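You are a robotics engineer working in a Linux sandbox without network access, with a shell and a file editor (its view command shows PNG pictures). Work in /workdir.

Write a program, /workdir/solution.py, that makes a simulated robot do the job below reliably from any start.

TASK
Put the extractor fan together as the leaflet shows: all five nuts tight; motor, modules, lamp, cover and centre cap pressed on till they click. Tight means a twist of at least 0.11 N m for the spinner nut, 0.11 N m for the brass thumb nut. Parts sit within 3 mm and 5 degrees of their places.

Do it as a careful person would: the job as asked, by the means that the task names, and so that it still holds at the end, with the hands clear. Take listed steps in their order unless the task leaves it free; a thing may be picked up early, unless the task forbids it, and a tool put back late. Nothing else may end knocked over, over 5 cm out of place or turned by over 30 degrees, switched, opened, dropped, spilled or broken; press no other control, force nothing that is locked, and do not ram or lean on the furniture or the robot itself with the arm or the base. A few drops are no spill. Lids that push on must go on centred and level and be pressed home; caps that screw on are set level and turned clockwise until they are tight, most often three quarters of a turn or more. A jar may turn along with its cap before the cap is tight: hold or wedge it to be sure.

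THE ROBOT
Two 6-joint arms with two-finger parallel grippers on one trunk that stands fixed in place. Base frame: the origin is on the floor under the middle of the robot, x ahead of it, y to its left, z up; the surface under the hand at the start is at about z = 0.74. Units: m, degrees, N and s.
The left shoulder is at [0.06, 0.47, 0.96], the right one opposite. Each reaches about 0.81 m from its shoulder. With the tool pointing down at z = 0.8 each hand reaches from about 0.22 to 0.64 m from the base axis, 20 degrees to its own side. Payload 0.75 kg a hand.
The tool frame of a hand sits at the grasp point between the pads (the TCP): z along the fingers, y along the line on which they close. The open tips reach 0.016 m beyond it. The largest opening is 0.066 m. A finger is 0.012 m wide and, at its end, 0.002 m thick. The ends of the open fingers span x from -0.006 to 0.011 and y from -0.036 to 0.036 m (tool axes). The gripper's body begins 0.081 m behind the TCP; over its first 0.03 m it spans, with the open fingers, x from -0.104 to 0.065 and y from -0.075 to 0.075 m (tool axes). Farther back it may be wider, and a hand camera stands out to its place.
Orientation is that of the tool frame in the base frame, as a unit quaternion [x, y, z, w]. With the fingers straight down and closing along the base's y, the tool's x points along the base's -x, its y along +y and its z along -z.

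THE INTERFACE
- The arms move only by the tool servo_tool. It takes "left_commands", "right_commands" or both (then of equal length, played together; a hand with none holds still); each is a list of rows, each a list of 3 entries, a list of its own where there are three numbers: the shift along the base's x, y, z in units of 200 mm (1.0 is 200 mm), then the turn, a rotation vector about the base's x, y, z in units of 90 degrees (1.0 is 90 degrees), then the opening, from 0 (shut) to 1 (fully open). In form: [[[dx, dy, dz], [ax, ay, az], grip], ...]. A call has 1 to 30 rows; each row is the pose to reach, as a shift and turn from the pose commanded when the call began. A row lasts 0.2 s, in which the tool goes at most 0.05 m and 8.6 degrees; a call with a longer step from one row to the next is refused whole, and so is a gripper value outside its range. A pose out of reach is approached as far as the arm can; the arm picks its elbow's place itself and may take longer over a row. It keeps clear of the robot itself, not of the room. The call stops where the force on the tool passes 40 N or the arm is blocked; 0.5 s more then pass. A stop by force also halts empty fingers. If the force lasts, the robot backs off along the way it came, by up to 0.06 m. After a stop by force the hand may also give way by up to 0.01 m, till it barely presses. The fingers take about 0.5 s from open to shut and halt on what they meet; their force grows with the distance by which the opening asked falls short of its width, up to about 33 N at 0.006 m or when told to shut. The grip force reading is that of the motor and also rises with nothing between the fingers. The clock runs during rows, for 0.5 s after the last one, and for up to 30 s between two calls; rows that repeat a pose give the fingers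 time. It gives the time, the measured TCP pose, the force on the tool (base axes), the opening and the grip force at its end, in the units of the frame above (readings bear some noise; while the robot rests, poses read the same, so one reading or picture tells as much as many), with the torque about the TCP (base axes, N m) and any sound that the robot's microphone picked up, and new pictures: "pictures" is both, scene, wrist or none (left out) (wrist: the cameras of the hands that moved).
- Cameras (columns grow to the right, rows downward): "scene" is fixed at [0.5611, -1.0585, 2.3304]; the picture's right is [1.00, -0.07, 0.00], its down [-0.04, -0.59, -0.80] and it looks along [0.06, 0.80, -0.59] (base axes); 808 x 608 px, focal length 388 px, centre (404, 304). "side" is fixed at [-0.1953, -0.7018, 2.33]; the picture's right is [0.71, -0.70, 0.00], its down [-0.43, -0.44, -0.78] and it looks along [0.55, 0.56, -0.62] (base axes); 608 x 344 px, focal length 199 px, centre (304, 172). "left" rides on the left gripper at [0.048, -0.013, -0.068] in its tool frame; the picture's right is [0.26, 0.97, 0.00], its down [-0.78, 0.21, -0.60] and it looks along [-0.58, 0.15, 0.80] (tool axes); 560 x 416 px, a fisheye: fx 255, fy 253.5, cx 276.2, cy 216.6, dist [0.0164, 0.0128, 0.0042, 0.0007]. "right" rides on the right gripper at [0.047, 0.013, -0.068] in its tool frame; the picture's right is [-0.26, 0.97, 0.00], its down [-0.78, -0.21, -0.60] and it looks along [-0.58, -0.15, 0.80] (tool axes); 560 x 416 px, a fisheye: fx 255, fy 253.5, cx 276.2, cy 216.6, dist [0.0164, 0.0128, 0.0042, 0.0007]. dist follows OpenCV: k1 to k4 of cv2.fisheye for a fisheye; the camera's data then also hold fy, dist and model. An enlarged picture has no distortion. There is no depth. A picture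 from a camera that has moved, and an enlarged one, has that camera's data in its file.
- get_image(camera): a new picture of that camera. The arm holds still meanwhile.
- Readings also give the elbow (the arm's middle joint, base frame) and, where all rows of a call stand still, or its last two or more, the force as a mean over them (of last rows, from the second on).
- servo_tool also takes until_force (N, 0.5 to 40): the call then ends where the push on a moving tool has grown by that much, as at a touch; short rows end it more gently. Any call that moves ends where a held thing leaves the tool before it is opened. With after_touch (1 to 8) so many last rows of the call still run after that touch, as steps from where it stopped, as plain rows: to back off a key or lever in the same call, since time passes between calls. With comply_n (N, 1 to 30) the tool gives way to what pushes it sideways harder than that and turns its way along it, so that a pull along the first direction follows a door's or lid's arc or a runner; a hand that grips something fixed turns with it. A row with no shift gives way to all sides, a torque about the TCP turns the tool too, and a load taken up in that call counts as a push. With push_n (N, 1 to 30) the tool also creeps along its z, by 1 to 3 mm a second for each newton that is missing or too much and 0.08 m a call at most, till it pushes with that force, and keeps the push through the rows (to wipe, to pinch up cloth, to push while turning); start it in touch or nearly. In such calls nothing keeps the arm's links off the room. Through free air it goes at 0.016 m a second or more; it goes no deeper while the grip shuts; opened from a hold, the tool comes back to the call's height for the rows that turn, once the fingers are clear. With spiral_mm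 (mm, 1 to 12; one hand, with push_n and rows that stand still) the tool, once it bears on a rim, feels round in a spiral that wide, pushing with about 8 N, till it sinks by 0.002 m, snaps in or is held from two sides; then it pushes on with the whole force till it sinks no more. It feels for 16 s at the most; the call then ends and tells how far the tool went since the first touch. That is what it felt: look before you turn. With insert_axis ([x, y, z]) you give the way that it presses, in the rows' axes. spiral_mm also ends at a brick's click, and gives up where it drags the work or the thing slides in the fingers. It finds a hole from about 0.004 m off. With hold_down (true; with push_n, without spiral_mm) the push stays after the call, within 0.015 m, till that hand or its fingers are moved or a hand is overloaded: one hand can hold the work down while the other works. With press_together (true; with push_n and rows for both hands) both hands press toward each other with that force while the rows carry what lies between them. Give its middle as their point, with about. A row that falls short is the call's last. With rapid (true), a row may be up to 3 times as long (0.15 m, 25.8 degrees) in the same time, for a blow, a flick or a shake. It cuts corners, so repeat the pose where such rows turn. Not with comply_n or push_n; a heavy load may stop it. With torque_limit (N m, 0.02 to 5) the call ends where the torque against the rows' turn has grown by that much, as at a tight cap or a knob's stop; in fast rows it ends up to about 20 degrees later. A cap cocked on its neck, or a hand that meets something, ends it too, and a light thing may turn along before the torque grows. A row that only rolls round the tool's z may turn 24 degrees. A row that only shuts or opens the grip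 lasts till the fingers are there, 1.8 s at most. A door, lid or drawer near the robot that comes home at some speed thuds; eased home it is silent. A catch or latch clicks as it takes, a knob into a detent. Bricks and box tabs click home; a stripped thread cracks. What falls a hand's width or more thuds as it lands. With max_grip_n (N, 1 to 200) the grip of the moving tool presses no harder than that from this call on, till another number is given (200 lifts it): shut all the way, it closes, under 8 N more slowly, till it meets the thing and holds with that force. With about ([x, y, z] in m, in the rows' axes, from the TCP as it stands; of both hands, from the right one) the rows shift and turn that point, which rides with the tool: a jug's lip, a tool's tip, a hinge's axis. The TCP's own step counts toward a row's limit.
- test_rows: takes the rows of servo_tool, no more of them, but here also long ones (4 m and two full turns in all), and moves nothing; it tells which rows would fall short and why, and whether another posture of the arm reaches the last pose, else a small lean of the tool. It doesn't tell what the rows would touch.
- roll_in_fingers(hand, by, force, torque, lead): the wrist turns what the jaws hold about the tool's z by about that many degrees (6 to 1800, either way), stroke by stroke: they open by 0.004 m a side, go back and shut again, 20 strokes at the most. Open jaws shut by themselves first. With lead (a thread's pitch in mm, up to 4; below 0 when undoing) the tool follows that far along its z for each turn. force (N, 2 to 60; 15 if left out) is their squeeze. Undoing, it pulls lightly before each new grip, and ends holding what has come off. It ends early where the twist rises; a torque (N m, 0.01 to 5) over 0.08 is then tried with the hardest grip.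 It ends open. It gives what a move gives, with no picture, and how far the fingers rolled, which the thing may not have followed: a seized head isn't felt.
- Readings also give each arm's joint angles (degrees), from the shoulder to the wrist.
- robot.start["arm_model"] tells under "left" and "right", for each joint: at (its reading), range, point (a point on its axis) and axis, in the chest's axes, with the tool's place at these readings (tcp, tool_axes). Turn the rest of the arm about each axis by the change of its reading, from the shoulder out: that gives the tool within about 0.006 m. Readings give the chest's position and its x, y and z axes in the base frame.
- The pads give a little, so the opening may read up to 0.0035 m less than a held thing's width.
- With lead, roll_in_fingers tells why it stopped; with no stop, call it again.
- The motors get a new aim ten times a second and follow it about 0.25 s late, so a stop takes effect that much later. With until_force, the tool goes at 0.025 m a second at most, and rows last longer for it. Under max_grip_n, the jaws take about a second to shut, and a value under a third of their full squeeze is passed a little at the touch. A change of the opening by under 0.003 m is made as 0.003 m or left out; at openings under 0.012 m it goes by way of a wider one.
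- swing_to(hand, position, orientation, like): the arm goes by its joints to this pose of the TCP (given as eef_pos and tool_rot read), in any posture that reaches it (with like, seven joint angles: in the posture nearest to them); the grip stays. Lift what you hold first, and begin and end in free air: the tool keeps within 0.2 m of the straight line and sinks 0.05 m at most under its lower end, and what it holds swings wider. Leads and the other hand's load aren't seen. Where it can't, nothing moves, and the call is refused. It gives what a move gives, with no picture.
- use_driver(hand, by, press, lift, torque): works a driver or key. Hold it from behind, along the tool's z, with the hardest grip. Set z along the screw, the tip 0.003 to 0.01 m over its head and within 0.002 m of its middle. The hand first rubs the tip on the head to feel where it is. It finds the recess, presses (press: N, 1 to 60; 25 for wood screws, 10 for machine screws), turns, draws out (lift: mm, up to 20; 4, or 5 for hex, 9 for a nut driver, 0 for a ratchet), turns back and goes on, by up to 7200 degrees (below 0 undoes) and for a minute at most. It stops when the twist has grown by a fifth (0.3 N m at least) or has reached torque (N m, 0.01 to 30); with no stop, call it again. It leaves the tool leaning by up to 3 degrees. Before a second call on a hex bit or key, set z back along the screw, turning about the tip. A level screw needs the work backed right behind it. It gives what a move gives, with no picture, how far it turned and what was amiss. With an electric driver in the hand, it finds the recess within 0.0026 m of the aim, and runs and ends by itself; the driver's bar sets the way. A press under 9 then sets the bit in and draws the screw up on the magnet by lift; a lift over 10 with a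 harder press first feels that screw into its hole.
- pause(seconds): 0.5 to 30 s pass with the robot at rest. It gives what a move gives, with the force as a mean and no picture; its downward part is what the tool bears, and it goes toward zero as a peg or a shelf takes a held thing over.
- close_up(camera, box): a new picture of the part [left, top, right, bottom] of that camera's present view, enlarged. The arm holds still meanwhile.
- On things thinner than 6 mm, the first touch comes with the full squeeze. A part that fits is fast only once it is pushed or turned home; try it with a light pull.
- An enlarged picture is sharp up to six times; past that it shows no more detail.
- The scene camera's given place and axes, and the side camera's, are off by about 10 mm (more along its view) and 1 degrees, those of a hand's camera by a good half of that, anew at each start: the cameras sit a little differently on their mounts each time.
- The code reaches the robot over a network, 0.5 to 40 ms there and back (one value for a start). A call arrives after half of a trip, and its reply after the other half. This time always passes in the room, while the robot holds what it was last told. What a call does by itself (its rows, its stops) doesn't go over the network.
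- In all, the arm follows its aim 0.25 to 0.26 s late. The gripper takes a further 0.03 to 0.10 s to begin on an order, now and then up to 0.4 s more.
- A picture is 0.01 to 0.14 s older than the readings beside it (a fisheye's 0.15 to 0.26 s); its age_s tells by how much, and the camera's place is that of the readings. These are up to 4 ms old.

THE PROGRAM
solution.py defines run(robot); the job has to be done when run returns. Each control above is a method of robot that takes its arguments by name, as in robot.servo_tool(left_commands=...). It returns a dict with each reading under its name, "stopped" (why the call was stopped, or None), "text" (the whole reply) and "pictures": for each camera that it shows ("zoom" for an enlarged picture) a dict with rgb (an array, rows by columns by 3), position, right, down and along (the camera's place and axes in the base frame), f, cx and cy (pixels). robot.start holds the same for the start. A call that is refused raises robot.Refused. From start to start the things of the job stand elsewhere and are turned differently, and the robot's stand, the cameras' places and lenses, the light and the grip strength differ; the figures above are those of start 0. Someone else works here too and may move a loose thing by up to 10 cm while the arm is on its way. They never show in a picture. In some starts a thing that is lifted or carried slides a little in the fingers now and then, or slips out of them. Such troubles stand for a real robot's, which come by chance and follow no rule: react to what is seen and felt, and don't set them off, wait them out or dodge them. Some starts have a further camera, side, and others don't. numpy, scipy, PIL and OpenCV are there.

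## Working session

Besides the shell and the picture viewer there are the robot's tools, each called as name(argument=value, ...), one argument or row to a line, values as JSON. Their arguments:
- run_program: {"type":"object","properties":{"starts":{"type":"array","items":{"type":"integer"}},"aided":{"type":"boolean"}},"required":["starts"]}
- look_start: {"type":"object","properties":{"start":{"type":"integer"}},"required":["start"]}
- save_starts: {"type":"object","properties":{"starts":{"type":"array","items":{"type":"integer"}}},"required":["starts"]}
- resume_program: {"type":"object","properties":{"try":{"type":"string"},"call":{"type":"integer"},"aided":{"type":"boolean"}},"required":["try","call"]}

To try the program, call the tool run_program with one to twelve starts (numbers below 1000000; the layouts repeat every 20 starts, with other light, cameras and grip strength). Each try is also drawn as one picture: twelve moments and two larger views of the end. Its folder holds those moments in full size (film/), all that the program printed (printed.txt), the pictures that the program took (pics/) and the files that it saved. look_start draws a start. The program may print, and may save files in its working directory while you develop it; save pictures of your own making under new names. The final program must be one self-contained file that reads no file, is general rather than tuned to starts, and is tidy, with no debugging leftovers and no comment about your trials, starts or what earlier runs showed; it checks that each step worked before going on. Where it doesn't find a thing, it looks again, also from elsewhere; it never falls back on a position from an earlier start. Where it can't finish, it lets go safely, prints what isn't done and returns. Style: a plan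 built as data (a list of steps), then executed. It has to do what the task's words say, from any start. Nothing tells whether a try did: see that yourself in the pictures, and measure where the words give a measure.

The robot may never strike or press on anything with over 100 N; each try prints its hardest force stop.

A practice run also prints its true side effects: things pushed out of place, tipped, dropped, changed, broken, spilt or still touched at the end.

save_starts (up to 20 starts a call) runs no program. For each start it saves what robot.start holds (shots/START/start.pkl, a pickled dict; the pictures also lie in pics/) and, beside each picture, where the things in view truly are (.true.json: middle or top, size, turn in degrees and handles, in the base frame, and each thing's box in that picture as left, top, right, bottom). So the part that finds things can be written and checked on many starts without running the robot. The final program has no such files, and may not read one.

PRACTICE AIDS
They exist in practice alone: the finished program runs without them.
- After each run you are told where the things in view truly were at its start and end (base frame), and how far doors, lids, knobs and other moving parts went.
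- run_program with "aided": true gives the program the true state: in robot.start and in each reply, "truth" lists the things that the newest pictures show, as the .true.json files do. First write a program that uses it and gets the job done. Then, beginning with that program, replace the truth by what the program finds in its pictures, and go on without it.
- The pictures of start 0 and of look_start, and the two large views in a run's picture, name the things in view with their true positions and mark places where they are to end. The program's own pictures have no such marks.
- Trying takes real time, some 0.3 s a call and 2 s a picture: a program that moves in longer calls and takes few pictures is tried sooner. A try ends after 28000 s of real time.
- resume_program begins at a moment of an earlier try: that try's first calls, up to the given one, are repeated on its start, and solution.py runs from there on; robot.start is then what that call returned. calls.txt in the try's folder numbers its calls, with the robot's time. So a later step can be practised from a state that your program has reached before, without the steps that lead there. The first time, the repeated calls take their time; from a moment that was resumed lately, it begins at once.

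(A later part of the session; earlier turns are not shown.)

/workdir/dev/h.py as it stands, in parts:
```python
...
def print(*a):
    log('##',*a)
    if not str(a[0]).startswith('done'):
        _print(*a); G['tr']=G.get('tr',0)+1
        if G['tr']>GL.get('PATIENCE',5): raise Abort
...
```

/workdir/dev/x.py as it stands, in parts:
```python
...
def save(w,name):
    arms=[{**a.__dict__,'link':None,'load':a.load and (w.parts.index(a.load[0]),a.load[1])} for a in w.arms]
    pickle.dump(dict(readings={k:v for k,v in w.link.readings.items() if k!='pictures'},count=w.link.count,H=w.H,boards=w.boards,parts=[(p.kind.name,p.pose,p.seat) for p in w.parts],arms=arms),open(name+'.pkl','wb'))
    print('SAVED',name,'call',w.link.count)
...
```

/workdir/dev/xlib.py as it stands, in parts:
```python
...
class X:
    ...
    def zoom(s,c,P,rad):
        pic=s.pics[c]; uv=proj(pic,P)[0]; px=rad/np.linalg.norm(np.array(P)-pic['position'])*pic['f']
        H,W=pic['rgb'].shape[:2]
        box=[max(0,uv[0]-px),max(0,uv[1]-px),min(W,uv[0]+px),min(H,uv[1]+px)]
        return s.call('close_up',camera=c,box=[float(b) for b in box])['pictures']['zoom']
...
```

```bash
cd /workdir; rm -f pics/a.png; python3 -c "
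from PIL import Image
import glob
o=Image.new('RGB',(1520,1140))
for r,s in enumerate([235,239,255]):
    fs=sorted(glob.glob(f'runs/061_start{s}/pics/*zoom.png'))[-4:]
    print(fs)
    for i,f in enumerate(fs): o.paste(Image.open(f).convert('RGB').resize((380,380)),(380*i,380*r))
o.save('pics/a.png')"; for s in 235 239 255; do tail -32 runs/061_start$s/calls.txt | tr '\n' ';' | sed 's/servo_tool/s/g'; echo; done; cat src/s5_motion.py
```

```text
['runs/061_start235/pics/224_zoom.png', 'runs/061_start235/pics/230_zoom.png', 'runs/061_start235/pics/232_zoom.png', 'runs/061_start235/pics/239_zoom.png']
['runs/061_start239/pics/162_zoom.png', 'runs/061_start239/pics/184_zoom.png', 'runs/061_start239/pics/186_zoom.png', 'runs/061_start239/pics/195_zoom.png']
['runs/061_start255/pics/159_zoom.png', 'runs/061_start255/pics/167_zoom.png', 'runs/061_start255/pics/194_zoom.png', 'runs/061_start255/pics/199_zoom.png']
178 294.7 s s;179 295.6 s s;180 296.5 s s;181 297.4 s s;182 298.4 s s;183 299.4 s s;184 300.3 s s;185 301.2 s s;186 302.2 s s;187 303.1 s s;188 304.0 s s;189 304.9 s s;190 305.9 s s;191 306.8 s s;192 308.3 s s;193 308.3 s close_up;194 310.5 s s;195 312.0 s s;196 316.8 s s;197 320.5 s s;198 320.5 s close_up;199 323.4 s s;200 323.5 s close_up;201 326.4 s s;202 327.3 s s;203 328.2 s s;204 329.7 s s;205 332.7 s s;206 332.7 s close_up;207 334.3 s s;208 335.7 s s;209 337.1 s s;
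138 237.9 s s;139 238.8 s s;140 239.7 s s;141 240.7 s s;142 241.6 s s;143 242.5 s s;144 243.4 s s;145 244.3 s s;146 245.2 s s;147 246.2 s s;148 247.1 s s;149 248.0 s s;150 248.9 s s;151 249.8 s s;152 254.3 s s;153 255.1 s swing_to;154 256.2 s s;155 257.7 s s;156 257.7 s close_up;157 261.1 s s;158 261.1 s close_up;159 263.0 s s;160 263.9 s s;161 264.9 s s;162 265.8 s s;163 266.7 s s;164 268.2 s s;165 273.2 s s;166 273.2 s close_up;167 274.7 s s;168 276.2 s s;169 277.6 s s;
151 255.1 s s;152 256.0 s s;153 257.0 s s;154 257.9 s s;155 258.8 s s;156 259.8 s s;157 260.7 s s;158 261.7 s s;159 262.6 s s;160 263.5 s s;161 264.5 s s;162 265.4 s s;163 266.4 s s;164 267.3 s s;165 268.8 s s;166 268.9 s close_up;167 270.9 s s;168 272.4 s s;169 279.3 s s;170 279.4 s close_up;171 281.7 s s;172 282.7 s s;173 283.6 s s;174 284.6 s s;175 286.1 s s;176 287.6 s s;177 289.0 s s;178 290.4 s s;179 291.9 s s;180 293.4 s s;181 294.8 s s;182 296.3 s s;
# ------------------------------------------------------------------------------ free movement

class Terrain:
    """A height map of the things on the table and of the robot's own deck."""

    CORNER, CELL, CELLS = np.array([100.0, -860.0]), 2.0, (440, 860)

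    def __init__(self, things):
        heights = np.full(self.CELLS, TABLE, np.float32)
        heights[:int((DECK_FRONT - self.CORNER[0]) / self.CELL)] = DECK_TOP
        for shape, pose in things:
            points = apply(pose, shape.skin)
            gapless = np.full(self.CELLS, TABLE, np.float32)
            np.maximum.at(gapless, self._cells(points), points[:, 2])
            size = int(np.ceil(shape.spacing / self.CELL)) | 1
            heights = np.maximum(heights, cv2.morphologyEx(gapless, cv2.MORPH_CLOSE, np.ones((size, size))))
        self.heights = heights
        self.near = cv2.dilate(heights, cv2.getStructuringElement(cv2.MORPH_ELLIPSE, (3, 3)))
        self.far = cv2.dilate(heights, cv2.getStructuringElement(cv2.MORPH_ELLIPSE, (13, 13)))

    def _cells(self, points):
        cells = ((points[..., :2] - self.CORNER) / self.CELL).astype(int)
        return np.clip(cells[..., 0], 0, self.CELLS[0] - 1), np.clip(cells[..., 1], 0, self.CELLS[1] - 1)

    def height(self, points):
        return self.heights[self._cells(points)]

    def level_spots(self, points, radius):
        """Which points have nothing but level table or mat within radius."""
        kernel = cv2.getStructuringElement(cv2.MORPH_ELLIPSE, (int(2 * radius / self.CELL) | 1,) * 2)
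        high, low = (filter_(self.heights, kernel)[self._cells(points)] for filter_ in (cv2.dilate, cv2.erode))
        return (high - low < 1.5) & (high < TABLE + BOARD_THICKNESS + 0.6)

    def gap(self, poses, points, wide=False):
        """For each pose, how far its lowest point stays above what is under or close beside it."""
        points = apply(poses, points)
        return (points[..., 2] - (self.far if wide else self.near)[self._cells(points)]).min(-1)

    def room(self, poses, opening, wide=False):
        """For each tool pose, the gap under the hand."""
        fingers, body = hand_points(round(opening))
        return np.minimum(self.gap(poses, fingers, wide), self.gap(poses, body, True) - 4)


@lru_cache(maxsize=None)
def hand_points(opening):
    """Points on the fingers and on the rest of the hand, in the tool frame."""
    fingers, body = Shape(5.0), Shape(19.0)
    for side in (-1, 1):
        fingers.block(finger_wedge(opening, side))
        body.box((-12, 12), side * (opening / 2 + np.array([12, 26])), (-81, -40))
    body.box((35, 62), (-30, 30), (-81, -66))
    body.box((-100, 62), (-72, 72), (-111, -81))
    wrist = Shape(45.0)
    wrist.box((-85, 70), (-60, 60), (-250, -111))
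    return np.unique(fingers.skin.round(1), axis=0), np.unique(np.r_[body.skin, wrist.skin].round(1), axis=0)


def route(arm, goal, terrain, margin=14.0):
    """The lowest way to a tool pose that goes up, across and down clear of the terrain, as joint angles."""
    start = arm.tool()
    for level in min(start[2, 3], goal[2, 3]) + np.arange(0, 320, 12):
        above = [move(z=max(0, level - pose[2, 3])) @ pose for pose in (start, goal)]
        first, last = arm.solve(np.array(above))
        samples = np.linspace(first, last, int(np.abs(last - first).max() / (1.5 * DEG)) + 2)
        poses = arm.tool(samples)
        gaps = terrain.room(poses, max(arm.grip, arm.width()), wide=True)
        if arm.load:
            part, held = arm.load
            gaps = np.minimum(gaps, terrain.gap(poses @ held, part.kind.hull, wide=True))
        if gaps.min() < margin or np.isinf(strain(last)):
            continue
        pace = np.maximum(length(np.diff(poses[:, :3, 3], axis=0)) / 36,
                          length(to_vector(inverse(poses[:-1]) @ poses[1:])[:, 3:]) / (6.5 * DEG))
        legs = [np.linspace(first, last, int(pace.max() * len(pace)) + 2)[1:]]
        if above[0][2, 3] > start[2, 3] + 1:
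            legs.insert(0, np.r_[arm.straight(start, above[0], 22), [first]])
        if above[1][2, 3] > goal[2, 3] + 1:
            legs.append(np.r_[[last], arm.straight(above[1], goal, 22)])
        return np.concatenate(legs)
    return None


def travel(arm, goal, terrain):
    path = route(arm, goal, terrain)
    if path is None:
        raise Trouble(f"the {arm.name} hand has no free way")
    arm.follow(path)


def effort(arm, poses):
    """The cost of going to each of the tool poses: an awkward posture and a long way both count."""
    joints = arm.solve(poses)
    return strain(joints) + np.abs(joints - arm.joints()) @ [0.2, 0.2, 0.2, 0.2, 0.2, 0.12]


def viewpoints(arm, point, distance, bearings, slants, rolls):
    """Tool poses that show a point clear of the fingers, from the given bearings and slants off the vertical."""
    sight = move(*arm.mount()[:3, 3]) @ turn("y", -15 * DEG) @ turn("x", -4 * DEG * arm.side)
    bearing, slant, roll = lattice(bearings, slants, rolls).T
    eyes = move(*point) @ turn("z", bearing) @ turn("y", slant) @ turn("z", roll - bearing) @ move(z=distance)
    return eyes @ DOWN @ inverse(sight)


def go_to_best(arm, poses, costs, terrain, margin=14.0):
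    """Travels to the cheapest of the tool poses that is free and can be reached."""
    costs = costs + effort(arm, poses)
    order = np.argsort(costs)[:np.isfinite(costs).sum()]
    for batch in np.array_split(order, len(order) // 60 + 1):
        for index in batch[terrain.room(poses[batch], max(arm.grip, arm.width()), wide=True) > margin][:4]:
            if route(arm, poses[index], terrain) is not None:
                return travel(arm, poses[index], terrain)
    raise Trouble(f"the {arm.name} hand cannot get there")


def go_to_view(arm, terrain, point, distance, bearing=0.0, slant=20.0, roll=None):
    """Takes the camera to a distance from a point, near a bearing off the shoulder's, a slant and a roll (degrees)."""
    home = np.arctan2(*(arm.shoulder[:3, 3] - point)[1::-1])
    bearings, slants = np.arange(-45, 46, 15), np.arange(-15, 31, 5)
    rolls = np.arange(-180, 180, 30) if roll is None else roll + np.arange(-45, 46, 15)
    poses = viewpoints(arm, point, distance, home + (bearing + bearings) * DEG, (slant + slants) * DEG,
                       home + np.pi + rolls * DEG)
    costs = np.square(lattice(bearings, slants, 0 * rolls if roll is None else rolls - roll) / [30, 15, 40]).sum(1)
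    go_to_best(arm, poses, costs, terrain)


def park(arm, terrain):
    poses = arm.shoulder @ move(220, -30 * arm.side, 30) @ turn("z", np.arange(-90, 91, 30) * DEG) @ DOWN
    if length(arm.tool()[:3, 3] - poses[0, :3, 3]) > 60:
        go_to_best(arm, poses, 0.0, terrain)


# -------------------------------------------------------------------------------- calibration

ERROR_SPREAD = np.r_[[1.5 * DEG] * 6, [4.0] * 3, [0.15 * DEG] * 3, [6.0] * 3, [0.6 * DEG] * 3]


def whitener(match, millimetres, degrees):
    """Scales a match's pose error to units of its spread, allowing for what the pictures cannot tell."""
    floor = np.diag(np.square([millimetres] * 3 + [degrees * DEG] * 3))
    return np.linalg.cholesky(inverse(inverse(match.information + 1e-4 * np.eye(6)) + floor)).T


def calibrate(arm, finger_sights, housing_sights, housing=None):
    """Fits the arm's errors to matches in its camera's frame. Returns the housing's pose and each sight's misfit."""
    joints = np.array([angles for angles, _ in housing_sights]).reshape(-1, 6)
    matches = finger_sights + [match for _, match in housing_sights]
    seen = inverse(np.array([match.pose for match in matches]))
    scales = np.array([whitener(match, 0.3, 0.3) for match in finger_sights]
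                      + [whitener(match, 0.15, 0.06) for _, match in housing_sights])

    def housing_pose(values):
        return move(values[18], values[19], TABLE) @ turn("z", values[20])

    def misfits(values):
        mount = arm.mount(values[:18])
        expected = [inverse(mount)] * len(finger_sights)
        if len(joints):
            expected += list(inverse(arm.tool(joints, values[:18]) @ mount) @ housing_pose(values))
        return (scales @ to_vector(seen @ np.array(expected))[..., None])[..., 0]

    spreads = np.r_[ERROR_SPREAD, (1e3, 1e3, 1e3) if housing is None else (0.5, 0.5, 0.2 * DEG)]
    if housing is None:
        housing = arm.tool(joints[-1]) @ arm.mount() @ matches[-1].pose if len(joints) else np.eye(4)
    centre = np.r_[np.zeros(18), housing[:2, 3], heading(housing)]
    values = np.r_[arm.errors, centre[18:]]
    for tolerance in (1e3, 1e3, 30, 10, 5, 5):
        misfit = misfits(values)
        weight = 1 / np.sqrt(1 + np.square(length(misfit) / tolerance))[:, None]
        changes = [(misfits(values + step) - misfit) * weight for step in 1e-5 * np.eye(21)]
        jacobian = np.reshape(changes, (21, -1)).T / 1e-5
        values = values - np.linalg.solve(jacobian.T @ jacobian + np.diag(spreads ** -2.0),
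                                          jacobian.T @ (misfit * weight).ravel() + (values - centre) / spreads ** 2)
    arm.errors = values[:18]
    return housing_pose(values), length(misfits(values))[len(finger_sights):]


def in_camera(view, match):
    return Match(inverse(view.pose) @ match.pose, match.score, match.information)


def sight_fingers(arm, opening, reach):
    """Where the camera sees its own fingers, or None."""
    arm.set_grip(opening, rest=3)
    tool = arm.tool()
    view = arm.look(tool[:3, 3], 62)
    view.screens = []
    shape = fingers_shape(round(arm.width()))
    offsets = lattice(*[spread(-reach, reach, 2.0)] * 3)
    poses = [sweep(view, shape, [tool], part, 2.0, 1)[0] for part in np.array_split(offsets, 6)]
    match = best_of(fit([view], shape, pose, 3.0, (pose, [9, 9, 9] + [0.02] * 3)) for pose in poses)
    return in_camera(view, match) if match.score > 0.3 else None


HOUSING_SEEN, HOUSING_THERE = 0.48, 0.36            # scores of a match: when searched for, and where expected
FLAT = np.array([50, 50, 0.07, 0.0007, 0.0007, 1])  # spreads of a pose that stands on the table


def search_housing(view, shape, centre, radius):
    """Looks for the housing at any heading within radius of a point of the table."""
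    found = []
    for x, y, _ in disc(radius, 90.0):
        poses = move(centre[0] + x, centre[1] + y, TABLE) @ turn("z", around(45))
        found += sweep(view, shape, poses, disc(66, 6.0), 6.0, 2, samples=150)
    rough = sorted((fit([view], shape, pose, 8.0) for pose in found), key=lambda match: -match.score)
    poses = [match.pose @ turn("z", angle) for match in rough[:2] for angle in (0, -0.05, 0.05)]
    poses += [rough[0].pose @ move(DUCT_X) @ turn("z", angle) @ move(-DUCT_X) for angle in around(4)[1:]]
    return best_fit([view], shape, poses, 8.0)


def refind_housing(view, shape, pose, radius, prior=None, pivot=None):
    """Fits the housing where it is expected, then within radius of there; a nut at pivot may have turned it."""
    match = fit([view], shape, pose, 4.0, prior)
    if match.score < HOUSING_SEEN + 0.05:
        turns = turn("z", np.arange(-8, 9, 2) * DEG)
        if pivot is not None:
            turns = pivot @ turn("z", np.arange(-44, 13, 2) * DEG) @ inverse(pivot)
        found = sweep(view, shape, pose @ turns, disc(radius, 2.5, (-6, 0, 6)), 2.5, 4, 200, screened=True)
        match = best_of([match, best_fit([view], shape, found, 5.0, prior)])
    return jiggle([view], shape, match, 3.5, HOUSING_SEEN, prior)


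def search_flat(view, shape, centre, radius, headings):
    """Looks for a large thing that stands flat on the table."""
    poses = move(centre[0], centre[1], TABLE) @ turn("z", headings)
    found = sweep(view, shape, poses, disc(radius, 9.0), 9.0, 6, samples=200, peaks=2)
    return best_of(fit([view], shape, pose, 14.0, (pose, FLAT)) for pose in found)
```

View /workdir/pics/a.png

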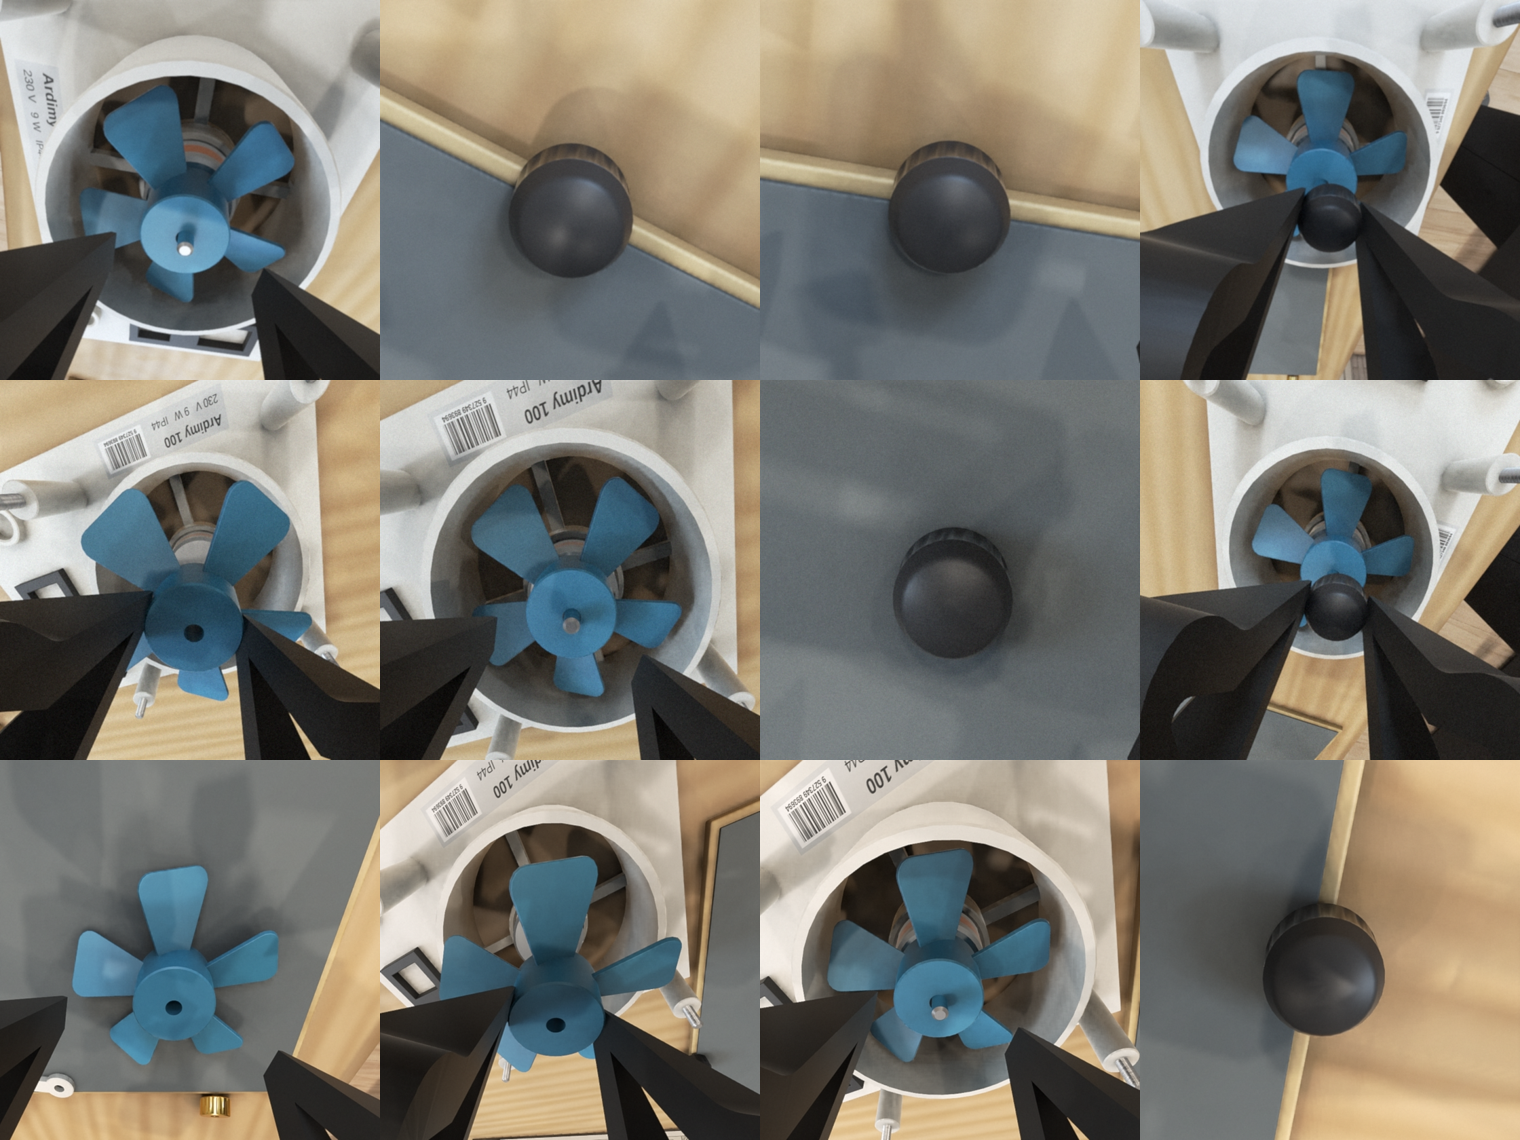

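```bash
cd /workdir; cat src/s7_hands.py; cat dev/r.py; cat dev/h.py | cut -c1-200; cat src/s2_parts.py
```

```text
# ------------------------------------------------------------------------------------- grasps

PAD = move(z=FINGERTIP - 3)             # where the fingers hold a part, in the tool frame
FROM_ABOVE = DOWN @ inverse(PAD)        # the tool's pose when it holds a point with the fingers straight down
STANDOFF = 38.0                         # how far off a hold the hand stops to look
GAP_TO_TAKE, GAP_TO_LET_GO = 14.0, 9.0  # how much wider than a part the fingers open


@dataclass
class Grasps:
    """Ways to hold a kind of part: tool poses in its frame, with what tells them apart."""
    poses: np.ndarray
    widths: np.ndarray
    pitches: np.ndarray     # of the tool, off the part's axis
    lifts: np.ndarray       # how much less deep than usual the part sits between the fingers


@lru_cache(maxsize=None)
def grasps_of(kind):
    """Holds on the sides at several pitches and, for a part that may lie, holds on its two ends."""
    if kind in (SENSOR, TIMER, COVER):
        sides = [(90 * DEG + k * np.pi / 2, kind.widths[k % 2]) for k in range(4) if kind.widths[k % 2]]
    else:
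        sides = [(angle, kind.widths[0]) for angle in around(20)]
    pitches_for = {UPRIGHT: [10, 20, 28], LYING: [36, 44, 52, 70, 90, 110], UPSIDE_DOWN: [128, 136, 144, 170]}
    pitches = [pitch for rest in kind.rests for pitch in pitches_for[rest]]
    rows = lattice(np.arange(len(sides)), np.r_[0, pitches, np.negative(pitches)] * DEG, [0, 2, 4], [0])
    if LYING in kind.rests and kind.height < 40:
        rows = np.r_[rows, lattice(np.arange(len(sides)), [LYING], [0], [-90 * DEG, 90 * DEG])]
    side, pitch, lift, roll = rows.T
    azimuth, width = np.array(sides)[side.astype(int)].T
    height = np.where(np.abs(pitch) < 30 * DEG, kind.tips + 3, np.where(roll, kind.height / 2, kind.waist))
    pad = inverse(PAD @ move(np.where(pitch == 0, 1.0, 2.5), 0, lift))
    poses = move(z=height) @ turn("z", azimuth) @ turn("y", pitch) @ turn("z", roll) @ DOWN @ pad
    return Grasps(poses, np.where(roll, kind.height, width), pitch, lift)


def hand_costs(arm, poses, openings, terrain, least=0.3):
    """How awkward it is to put the open hand at each pose; infinite where it cannot go or would touch something."""
    costs = np.where(lean(DOWN @ poses) < 58 * DEG, strain(arm.solve(poses)), np.inf)
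    for way_in in (poses @ move(z=-STANDOFF), move(z=60) @ poses):
        costs += 0.3 * strain(arm.solve(way_in))
    openings = np.minimum(np.broadcast_to(openings, costs.shape), WIDEST)
    for opening in np.unique(openings):
        some = np.flatnonzero(np.isfinite(costs) & (openings == opening))
        for batch in np.array_split(some, len(some) // 400 + 1):
            fingers, body = hand_points(round(opening))
            tight, loose = terrain.gap(poses[batch], fingers), terrain.gap(poses[batch], body, True)
            costs[batch] += np.where((tight < least) | (loose < 3), np.inf, np.clip(1 - loose / 20, 0, 1))
            costs[batch] += np.clip(-terrain.gap(poses[batch], fingers, True) / 10, 0, 0.6)
    return costs


def reach_costs(arm, points):
    """How awkward it is to work at points with the fingers straight down."""
    offset = points - arm.shoulder[:3, 3]
    poses = move(*np.moveaxis(points, -1, 0)) @ turn("z", np.arctan2(offset[..., 1], offset[..., 0])) @ FROM_ABOVE
    far = 0.3 * np.square(np.clip(length(offset[..., :2]) / 100 - 4.8, 0, None))
    deck = np.square(np.clip(DECK_FRONT + 76 - points[..., 0], 0, None) / 8) * (points[..., 2] < DECK_TOP - 50)
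    return strain(arm.solve(poses)) + 0.3 * strain(arm.solve(move(z=65) @ poses)) + far + deck


# ------------------------------------------------------------------------------ fine movement

def miss(arm, goal, tip):
    """Shift and turn, in the base's axes, that a point of the hand lacks from where a tool pose would put it."""
    now, wanted = arm.tool() @ tip, goal @ tip
    return np.r_[wanted[:3, 3] - now[:3, 3], to_vector(wanted @ inverse(now))[3:]]


def glide(arm, goal, step=12.0):
    """Moves the hand along a straight line."""
    arm.follow(arm.straight(arm.tool(), goal, step), rest=1)


def settle(arm, goal, tip, sideways, above):
    """Lowers a point of the hand to within the given distances beside and above its place; tells if that worked."""
    for _ in range(9):
        error = miss(arm, goal, tip)
        if length(error[:2]) < sideways and error[2] > -above:
            return True
        if error[2] > 0.5:
            return False
        error[2] = min(0.55 * (error[2] + 0.4 * above), -0.3)
        arm.nudge(error, tip)
    return False


def centre(arm, goal, sideways):
    """Takes out small misses of the fingertips from a tool pose."""
    for _ in range(8):
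        error = miss(arm, goal, PAD)
        if error[2] > 2:
            glide(arm, move(z=2) @ goal)
        elif length(error[:2]) > sideways or error[2] < -1.2:
            arm.nudge(np.r_[0.8 * error[:2], min(0.55 * error[2], 0), 0.5 * error[3:5], 0], PAD)
        else:
            return


def descend(arm, goal, tip, force, step):
    """Lowers a point of the hand along the vertical through its place, until the force is met or it is 4 mm past it."""
    for _ in range(25):
        error = miss(arm, goal, tip)
        if arm.push() > force or error[2] > 4:
            return
        drift = error[:2] * np.clip(1 - 0.5 / max(length(error[:2]), 1e-3), 0, 1)
        arm.nudge(np.r_[0.6 * drift, -np.clip(-error[2] / 2, 2.0, step), 0.4 * error[3:]], tip)


def approach(arm, goal, width):
    """Goes from a short way off to a tool pose, with the fingers open around something of that width."""
    arm.grip = min(width + GAP_TO_TAKE, WIDEST)
    waypoints = [arm.tool(), goal @ move(z=-26), goal @ move(z=-7)]
    arm.follow(np.concatenate([arm.straight(start, end, 10.0) for start, end in zip(waypoints, waypoints[1:])]), rest=1)
    settle(arm, goal, PAD, 1.2, 1.2)


def grab(arm, goal, width):
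    approach(arm, goal, width)
    arm.set_grip(0, rest=3)
    if not grips(arm, width):
        let_go(arm, width)
        raise Trouble(f"the {arm.name} hand missed its hold")


def grips(arm, width):
    return -4.5 < arm.width() - width < 2.5


def let_go(arm, width):
    """Opens the fingers a little with the hand at rest, and draws them back."""
    arm.load = None
    opening = max(width, arm.width()) + GAP_TO_LET_GO
    if arm.push() > 15:
        arm.relax()
    arm.grip = min(opening, WIDEST)
    arm.relax()
    glide(arm, arm.tool() @ move(z=-45))




PATIENCE=7


# ---- dev harness
import pickle, time, sys, io, traceback
np.set_printoptions(precision=1, suppress=True, linewidth=220)
RESUME=globals().get('RESUME')
G=dict(link=None,t0=time.time(),ov=0)
LOG=open('log.txt','w',buffering=1); _print=print
def log(*a): _print('%4d %4.0f'%(G['link'].count,G['link'].readings['clock']) if G['link'] and hasattr(G['link'],'count') else '',*a,file=LOG)
def print(*a):
    log('##',*a)
    if not str(a[0]).startswith('done'):
        _print(*a); G['tr']=G.get('tr',0)+1
        if G['tr']>GL.get('PATIENCE',5): raise Abort
class Abort(Exception): pass
def overlay(view,items,tag):
    im=view.rgb.copy()
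    for shape,pose in items:
        for p in view.edges(shape,pose)[1]: cv2.circle(im,tuple(int(c) for c in np.rint(p*16)),14,(255,0,255),-1,cv2.LINE_AA,4)
    cv2.imwrite('ov_%04d_%s.jpg'%(G['link'].count,tag),im[...,::-1])
def wrap(owner,name,after=None,before=None):
    f=getattr(owner,name) if not isinstance(owner,dict) else owner[name]
    def g(*a,**k):
        c=before(*a,**k) if before else None
        r=f(*a,**k)
        try: after and after(r,c,*a,**k)
        except Abort: raise
        except Exception as e: log('HOOK',name,repr(e))
        return r
    if isinstance(owner,dict): owner[name]=g
    else: setattr(owner,name,g)
def pv(p): return '%s L%.0f h%.0f'%(p[:3,3],lean(p)/DEG,heading(p)/DEG)
def _call(r,c,s,name,**k):
    s.count=getattr(s,'count',0)+1; G['link']=s
    if s.count>1700: raise Abort
    if r.get('heard') or r.get('stopped'): log('   >',name,r.get('heard') or '',r.get('stopped') or '')
    if 'spiral_mm' in k: log('   spiral',[l for l in r['text'].split('\n') if not l.startswith(('left_','right_','chest','clock','left joints','right joints','stops so'))])
wrap(Link,'call',_call)
def _look(v,c,arm,*a):
    G['view']=v; pickle.dump(dict(f=v.focal,cx=v.centre[0]+.5,cy=v.centre[1]+.5,pose=v.pose,tool=arm.tool(),width=round(arm.width()),neutral=v.neutral,png=cv2.imencode('.png',v.rgb)[1]),open('v_%04d.p
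wrap(Arm,'look',_look)
GL=globals()
def _rh(m,c,view,shape,pose,*a):
    d=to_vector(inverse(pose)@m.pose); log('  housing %.2f'%m.score,d[:3],d[3:]/DEG); G['hm']=(shape,m.pose)
wrap(GL,'refind_housing',_rh)
wrap(GL,'search_housing',lambda m,c,*a:log('  search housing %.2f'%m.score,pv(m.pose)))
wrap(GL,'search_flat',lambda m,c,*a:log('  flat %.2f'%m.score,pv(m.pose)))
wrap(GL,'sight_fingers',lambda m,c,*a:log('  fingers',m and '%.2f'%m.score))
wrap(GL,'calibrate',lambda r,c,arm,f,h,*a:len(h)>5 and log('  cal',pv(r[0]),r[1]))
wrap(GL,'twirl',lambda m,c,v,k,o:(G.update(tw=m),log('  twirl %.2f > %.2f by %.1f'%(o.score,m.score,heading(inverse(o.pose)@m.pose)/DEG))))
wrap(GL,'examine',lambda m,c,*a:G.update(ex=m))
wrap(GL,'rate',lambda m,c,*a,**k:G.setdefault('rates',[]).append(m))
def _assign(sc,c,s,*a): log('  scores',' '.join('%s %.2f'%(p.kind.name[:5],v) for p,v in sc.items()))
wrap(Bench,'_assign',_assign)
def _fp(r,c,s):
    for p in c: log('  part',p.kind.name,'LOST' if p.lost else pv(p.pose))
wrap(Bench,'find_parts',_fp,lambda s:[p for p in s.parts if p.lost])
def _ml(r,c,s,arm,p):
    m=G['ex']; o=[x.score for x in G['rates'] if x.pose[:3,2]@m.pose[:3,2]<.5]
    log('  loose',p.kind.name,'%.2f (other way %.2f)'%(m.score,max(o,default=0)),pv(m.pose),'moved',p.kind.middle(m.pose)-p.kind.middle(c)); overlay(G['view'],[(p.kind.shape,m.pose)],'loose')
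wrap(Bench,'measure_loose',_ml,lambda s,arm,p:(G.update(rates=[]),p.pose)[1])
def _mh(r,c,s,arm):
    p,h=arm.load; v=G['view']; d=to_vector(h@inverse(c)); v.screens.pop(); m=fit([v],p.kind.shape,arm.tool()@h,.3)
    log('  held %.2f'%m.score,h[:3,3],'L%.1f'%(lean(DOWN@h)/DEG),'slid',p.kind.middle(h)-p.kind.middle(c),d[3:]/DEG,'w %.1f'%arm.width()); overlay(v,[(p.kind.shape,arm.tool()@h),G['hm']],'held')
wrap(Bench,'measure_held',_mh,lambda s,arm:arm.load[1])
def _ms(r,c,s,arm,p,reach):
    if not G['rates']: return log('  seated: no housing')
    m=G['tw'] if p.kind is GRILLE else max(G['rates'],key=lambda m:m.score); log('  seated %.2f'%m.score,pv(inverse(s.housing@p.seat)@m.pose)); overlay(G['view'],[(p.kind.shape,m.pose)],'seated')
wrap(Bench,'measure_seated',_ms,lambda *a:G.update(rates=[]))
wrap(Fitter,'_plan_hold',lambda h,c,s,p,f,n:log('  hold NONE') if h is None else log('  hold',h.arm.name,'pitch %.0f lean %.0f'%(lean(DOWN@inverse(p.pose)@h.tool)/DEG,lean(DOWN@h.tool)/DEG),'w',h.widt
wrap(Bench,'doubt',lambda r,c,s,p:log('  DOUBT',p.kind.name,pv(p.pose)))
wrap(Fitter,'_drag',lambda r,c,s,arm,hold,w,way:log('  dragged',arm.name,pv(way[0]),'->',pv(way[-1]),'got',pv(s.housing),'hold',hold[:3,3],'pitch %.0f'%(lean(DOWN@hold)/DEG)))
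wrap(GL,'grab',lambda r,c,arm,goal,w:log('  grab miss',miss(arm,goal,PAD)[:3],'w %.1f'%arm.width()))
wrap(GL,'settle',lambda r,c,arm,goal,tip,*a:log('   settle',r,miss(arm,goal,tip)[:3],'F',arm.push(),'n',G['link'].count-c),lambda *a:G['link'].count)
wrap(GL,'descend',lambda r,c,arm,goal,tip,f,s:log('   descend',miss(arm,goal,tip)[:3],'F %.1f/%.1f'%(arm.push(),f),'n',G['link'].count-c),lambda *a:G['link'].count)
wrap(Fitter,'_insert',lambda r,c,s,arm,f,seat:log('  inserted',pv(inverse(s.housing@seat)@arm.tool()@arm.load[1])))
wrap(Fitter,'_press',lambda r,c,s,arm:log('  press',s.link.clicked,'F',arm.push(),'moved',arm.tool()[:3,3]-c),lambda s,arm:arm.tool()[:3,3])
def _roll(r,c,arm,angle,step=None,torque=None):
    if torque: f=G['fitting']; log('   roll',r,'%.0f'%(arm.joints()[5]/DEG),(inverse(G['fitter'].housing@f.seat)@arm.tool()@move(z=FINGERTIP+f.kind.tips))[:3,3],'F',arm.push(),'M',arm.reading('moment'
wrap(Fitter,'_twist',lambda r,c,arm,*a:_roll(r,c,arm,*a)); Fitter._twist=staticmethod(Fitter._twist)
wrap(GL,'centre',lambda r,c,arm,goal,t:G['link'].count>c[0] and log('   centre',c[1],'->',miss(arm,goal,PAD)[:3],'n',G['link'].count-c[0]),lambda arm,goal,t:(G['link'].count,miss(arm,goal,PAD)[:3]))
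NAMED={id(v):k for k,v in GL.items() if isinstance(v,(Kind,Shape))}; NAMED.update({id(f):i for i,(n,f) in enumerate(FITTINGS)})
class Pk(pickle.Pickler):
    def persistent_id(s,o): return NAMED.get(id(o)) if isinstance(o,(Kind,Shape,Fitting)) else None
class Up(pickle.Unpickler):
    def persistent_load(s,i): return FITTINGS[i][1] if isinstance(i,int) else GL[i]
def state_of(f):
    idx=f.parts.index
    return dict(f={k:v for k,v in f.__dict__.items() if k not in('link','arms','parts')},parts=[p.__dict__ for p in f.parts],arms=[{**a.__dict__,'link':None,'load':a.load and (idx(a.load[0]),a.load[1]
def restore(path,robot):
    D=Up(open(path,'rb')).load(); f=Fitter.__new__(Fitter); f.__dict__.update(D['f']); f.link=Link.__new__(Link); f.link.__dict__.update(D['link']); f.link.robot=robot; f.parts=[Part(**p) for p in D['
    for d in D['arms']:
        a=Arm.__new__(Arm); a.__dict__.update(d); a.link=f.link; a.load=a.load and (f.parts[a.load[0]],a.load[1]); f.arms.append(a)
    G['link']=f.link; G['fitter']=f; return f
def stepper(i,name,action):
    def go(f,*a):
        G['fitter']=f; G['fitting']=a[0] if a else None
        if G.get('step')!=i: Pk(open('state%d.pkl'%i,'wb')).dump(state_of(f))
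        G['step']=i; log('== %d %s (real %.0f s, cpu %.0f)'%(i,name,time.time()-G['t0'],time.process_time())); getattr(f,action.__name__)(*a)
    return go
PLAN=[(n,stepper(i,n,a),x) for i,(n,a,x) in enumerate(PLAN)]
def run(robot):
    try:
        if RESUME: carry_out(restore('/workdir/runs/%s/state%d.pkl'%RESUME[:2],robot),PLAN[RESUME[1]:RESUME[2]])
        else: carry_out(Fitter(robot,[f for _,f in FITTINGS]),PLAN[:GL.get('LAST')])
    except Abort: log('ABORT'); _print('ABORT')
    except Exception: log(traceback.format_exc()); raise
    log('END real %.0f'%(time.time()-G['t0'])); _print('END',G['link'].readings['clock'])
def _det(r,c,s,name,**k):
    if 'out of reach' in r.get('text',''): log('   TEXT',[l for l in r['text'].split('\n') if 'reach' in l or 'joint' in l])
    if GL.get('DETAIL') and G.get('fitting') and getattr(G['fitting'],'thread',None):
        f=G['fitting']
        for arm in G['fitter'].arms:
            P=inverse(G['fitter'].housing@f.seat); T=move(z=FINGERTIP+f.kind.tips); p=(P@arm.tool()@T)[:3,3]
            if length(p)<40: log('      .',name[:5],p,'aim',(P@arm.tool(arm.aim-arm.sag)@T)[:3,3],'L%.1f'%(lean(DOWN@arm.tool())/DEG),'roll %.0f'%(arm.joints()[5]/DEG),'w %.1f'%arm.width(),'F',np.arra
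wrap(Link,'call',_det)
# A paint is a list of boxes in (log red/green, log blue/green, log brightness), less those of the grey mats.
BLUE = (((-1.0, 0.05, -3), (-0.18, 0.5, 2)),)
GREEN = (((-1.2, -0.9, -3), (-0.15, -0.15, 2)),)
RED = (((0.7, -0.45, -3), (3.0, 0.3, 2)),)
ORANGE = (((0.24, -1.5, -3), (0.9, -0.42, 2)),)
BRASS = (((0.04, -1.5, -3), (0.42, -0.39, 2)),)
SHINING_BRASS = BRASS + (((-0.12, -0.4, 0.2), (0.16, 0.02, 2)),)
BLACK = (((-0.1, -0.2, -3), (0.22, 0.1, -0.28)),)
SHINING_BLACK = (((-0.1, -0.2, -3), (0.22, 0.1, -0.12)), ((0.025, -0.1, -0.12), (0.14, 0.05, 0.12)))
WHITE = (((-0.01, -0.13, 0.17), (0.13, 0.04, 2)),)
GREY = WHITE + (((0.025, -0.1, -0.8), (0.11, 0.04, 2)),)
STEEL = GREY + (((0.025, -0.35, -3), (0.3, 0.04, -0.05)), ((-0.14, -0.02, 0.3), (0, 0.08, 2)))

UPRIGHT, LYING, UPSIDE_DOWN = 0.0, np.pi / 2, np.pi
ALL_ROUND = turn("z", around(24))


@dataclass(eq=False)
class Kind:
    """One sort of part. Its frame has z up and the origin under its middle when it is the right way up."""
    name: str
    shape: Shape
    symmetry: int       # how many headings look alike; 0 for a round part
    widths: tuple       # across x and across y, where the fingers may hold it
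    tips: float         # height of the fingertips on it
    waist: float        # height of the middle of the sides that the fingers may hold
    rests: tuple        # the leans at which it can come to rest
    coats: tuple        # paint, between which heights, and the share of it that has to show
    mark: tuple = None  # a ring that only one end has: radius, height, and how far off the radius may be

    def __post_init__(self):
        skin = self.shape.skin
        self.height = skin[:, 2].max()
        self.radius = length(skin[:, :2]).max()
        self.core = np.ptp(skin[:, :2], axis=0).min() / 2
        self.hull = skin[np.unique(np.round(skin / max(3, self.radius / 8)), axis=0, return_index=True)[1]]
        self.spins = turn("z", around(self.symmetry)) if self.symmetry else ALL_ROUND
        self.patches = [skin[(skin[:, 2] >= low) & (skin[:, 2] <= high)] for _, low, high, _ in self.coats]
        self.patches = [points[::len(points) // 300 + 1] for points in self.patches]

    def middle(self, pose):
        return (pose @ move(z=self.waist))[..., :3, 3]

    def flipped(self, pose):
        return pose @ move(z=2 * self.waist) @ turn("x", np.pi)


ANY_WAY = (UPRIGHT, LYING, UPSIDE_DOWN)
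BRASS_COATS = ((BRASS, -1, 15, 0.1), (SHINING_BRASS, -1, 15, 0.75))
MOTOR = Kind("motor", turned_shape([(20, 1.5), (20, 16), (20, 24), (20, 28.5), (18.5, 30), (6, 30), (6, 31), (3, 31),
                                    (3, 62), (2, 63)]),
             0, (40, 40), 15, 16, (UPRIGHT, LYING), ((STEEL + ORANGE, 1, 31, 0.7),))
IMPELLER = Kind("impeller", impeller_shape(), 5, (34, 34), 14.5, 12, (UPRIGHT,), ((BLUE, -1, 25, 0.7),))
SPINNER = Kind("spinner nut", spinner_shape(), 0, (24, 24), 3.5, 6, ANY_WAY,
               ((BLACK, -1, 19, 0.1), (SHINING_BLACK, -1, 19, 0.75)), (4, 0, 1.5))
LAMP = Kind("lamp", turned_shape([(7, 0.3), (7, 12), (7, 22), (5, 24)]),
            0, (14, 14), 11, 12, (UPRIGHT, LYING), ((RED, 13, 25, 0.7),))
SENSOR = Kind("humidity sensor", module_shape(21.8),
              4, (22, 22), 13, 14, ANY_WAY, ((ORANGE, -1, 26, 0.75),), (5, 29.6, 0.9))
TIMER = Kind("timer", module_shape(33.8),
             2, (22, 34), 13, 14, ANY_WAY, ((GREEN, -1, 26, 0.75),), (5, 29.6, 0.9))
COVER = Kind("terminal cover", cover_shape(), 2, (42, None), 20, 18, (UPRIGHT,), ((GREY, -1, 36, 0.7),))
GRILLE = Kind("grille", grille_shape(), 4, (42, 42), 9, 12, (UPRIGHT,), ((WHITE, 2, 24, 0.35),))
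NUT = Kind("thumb nut", turned_shape([(9.45, 0), (10, 0.55), (10, 11.45), (9.45, 12)], 2.95, [(2.95, 12), (4, 0)]),
           0, (20, 20), 4, 6, ANY_WAY, BRASS_COATS, (4, 0, 0.45))
CAP = Kind("centre cap", turned_shape([(15.7, 0), (15.7, 5.4), (21, 5.6), (21, 12), (19, 14)]),
           0, (42, 42), 7, 9, ANY_WAY, BRASS_COATS)
```

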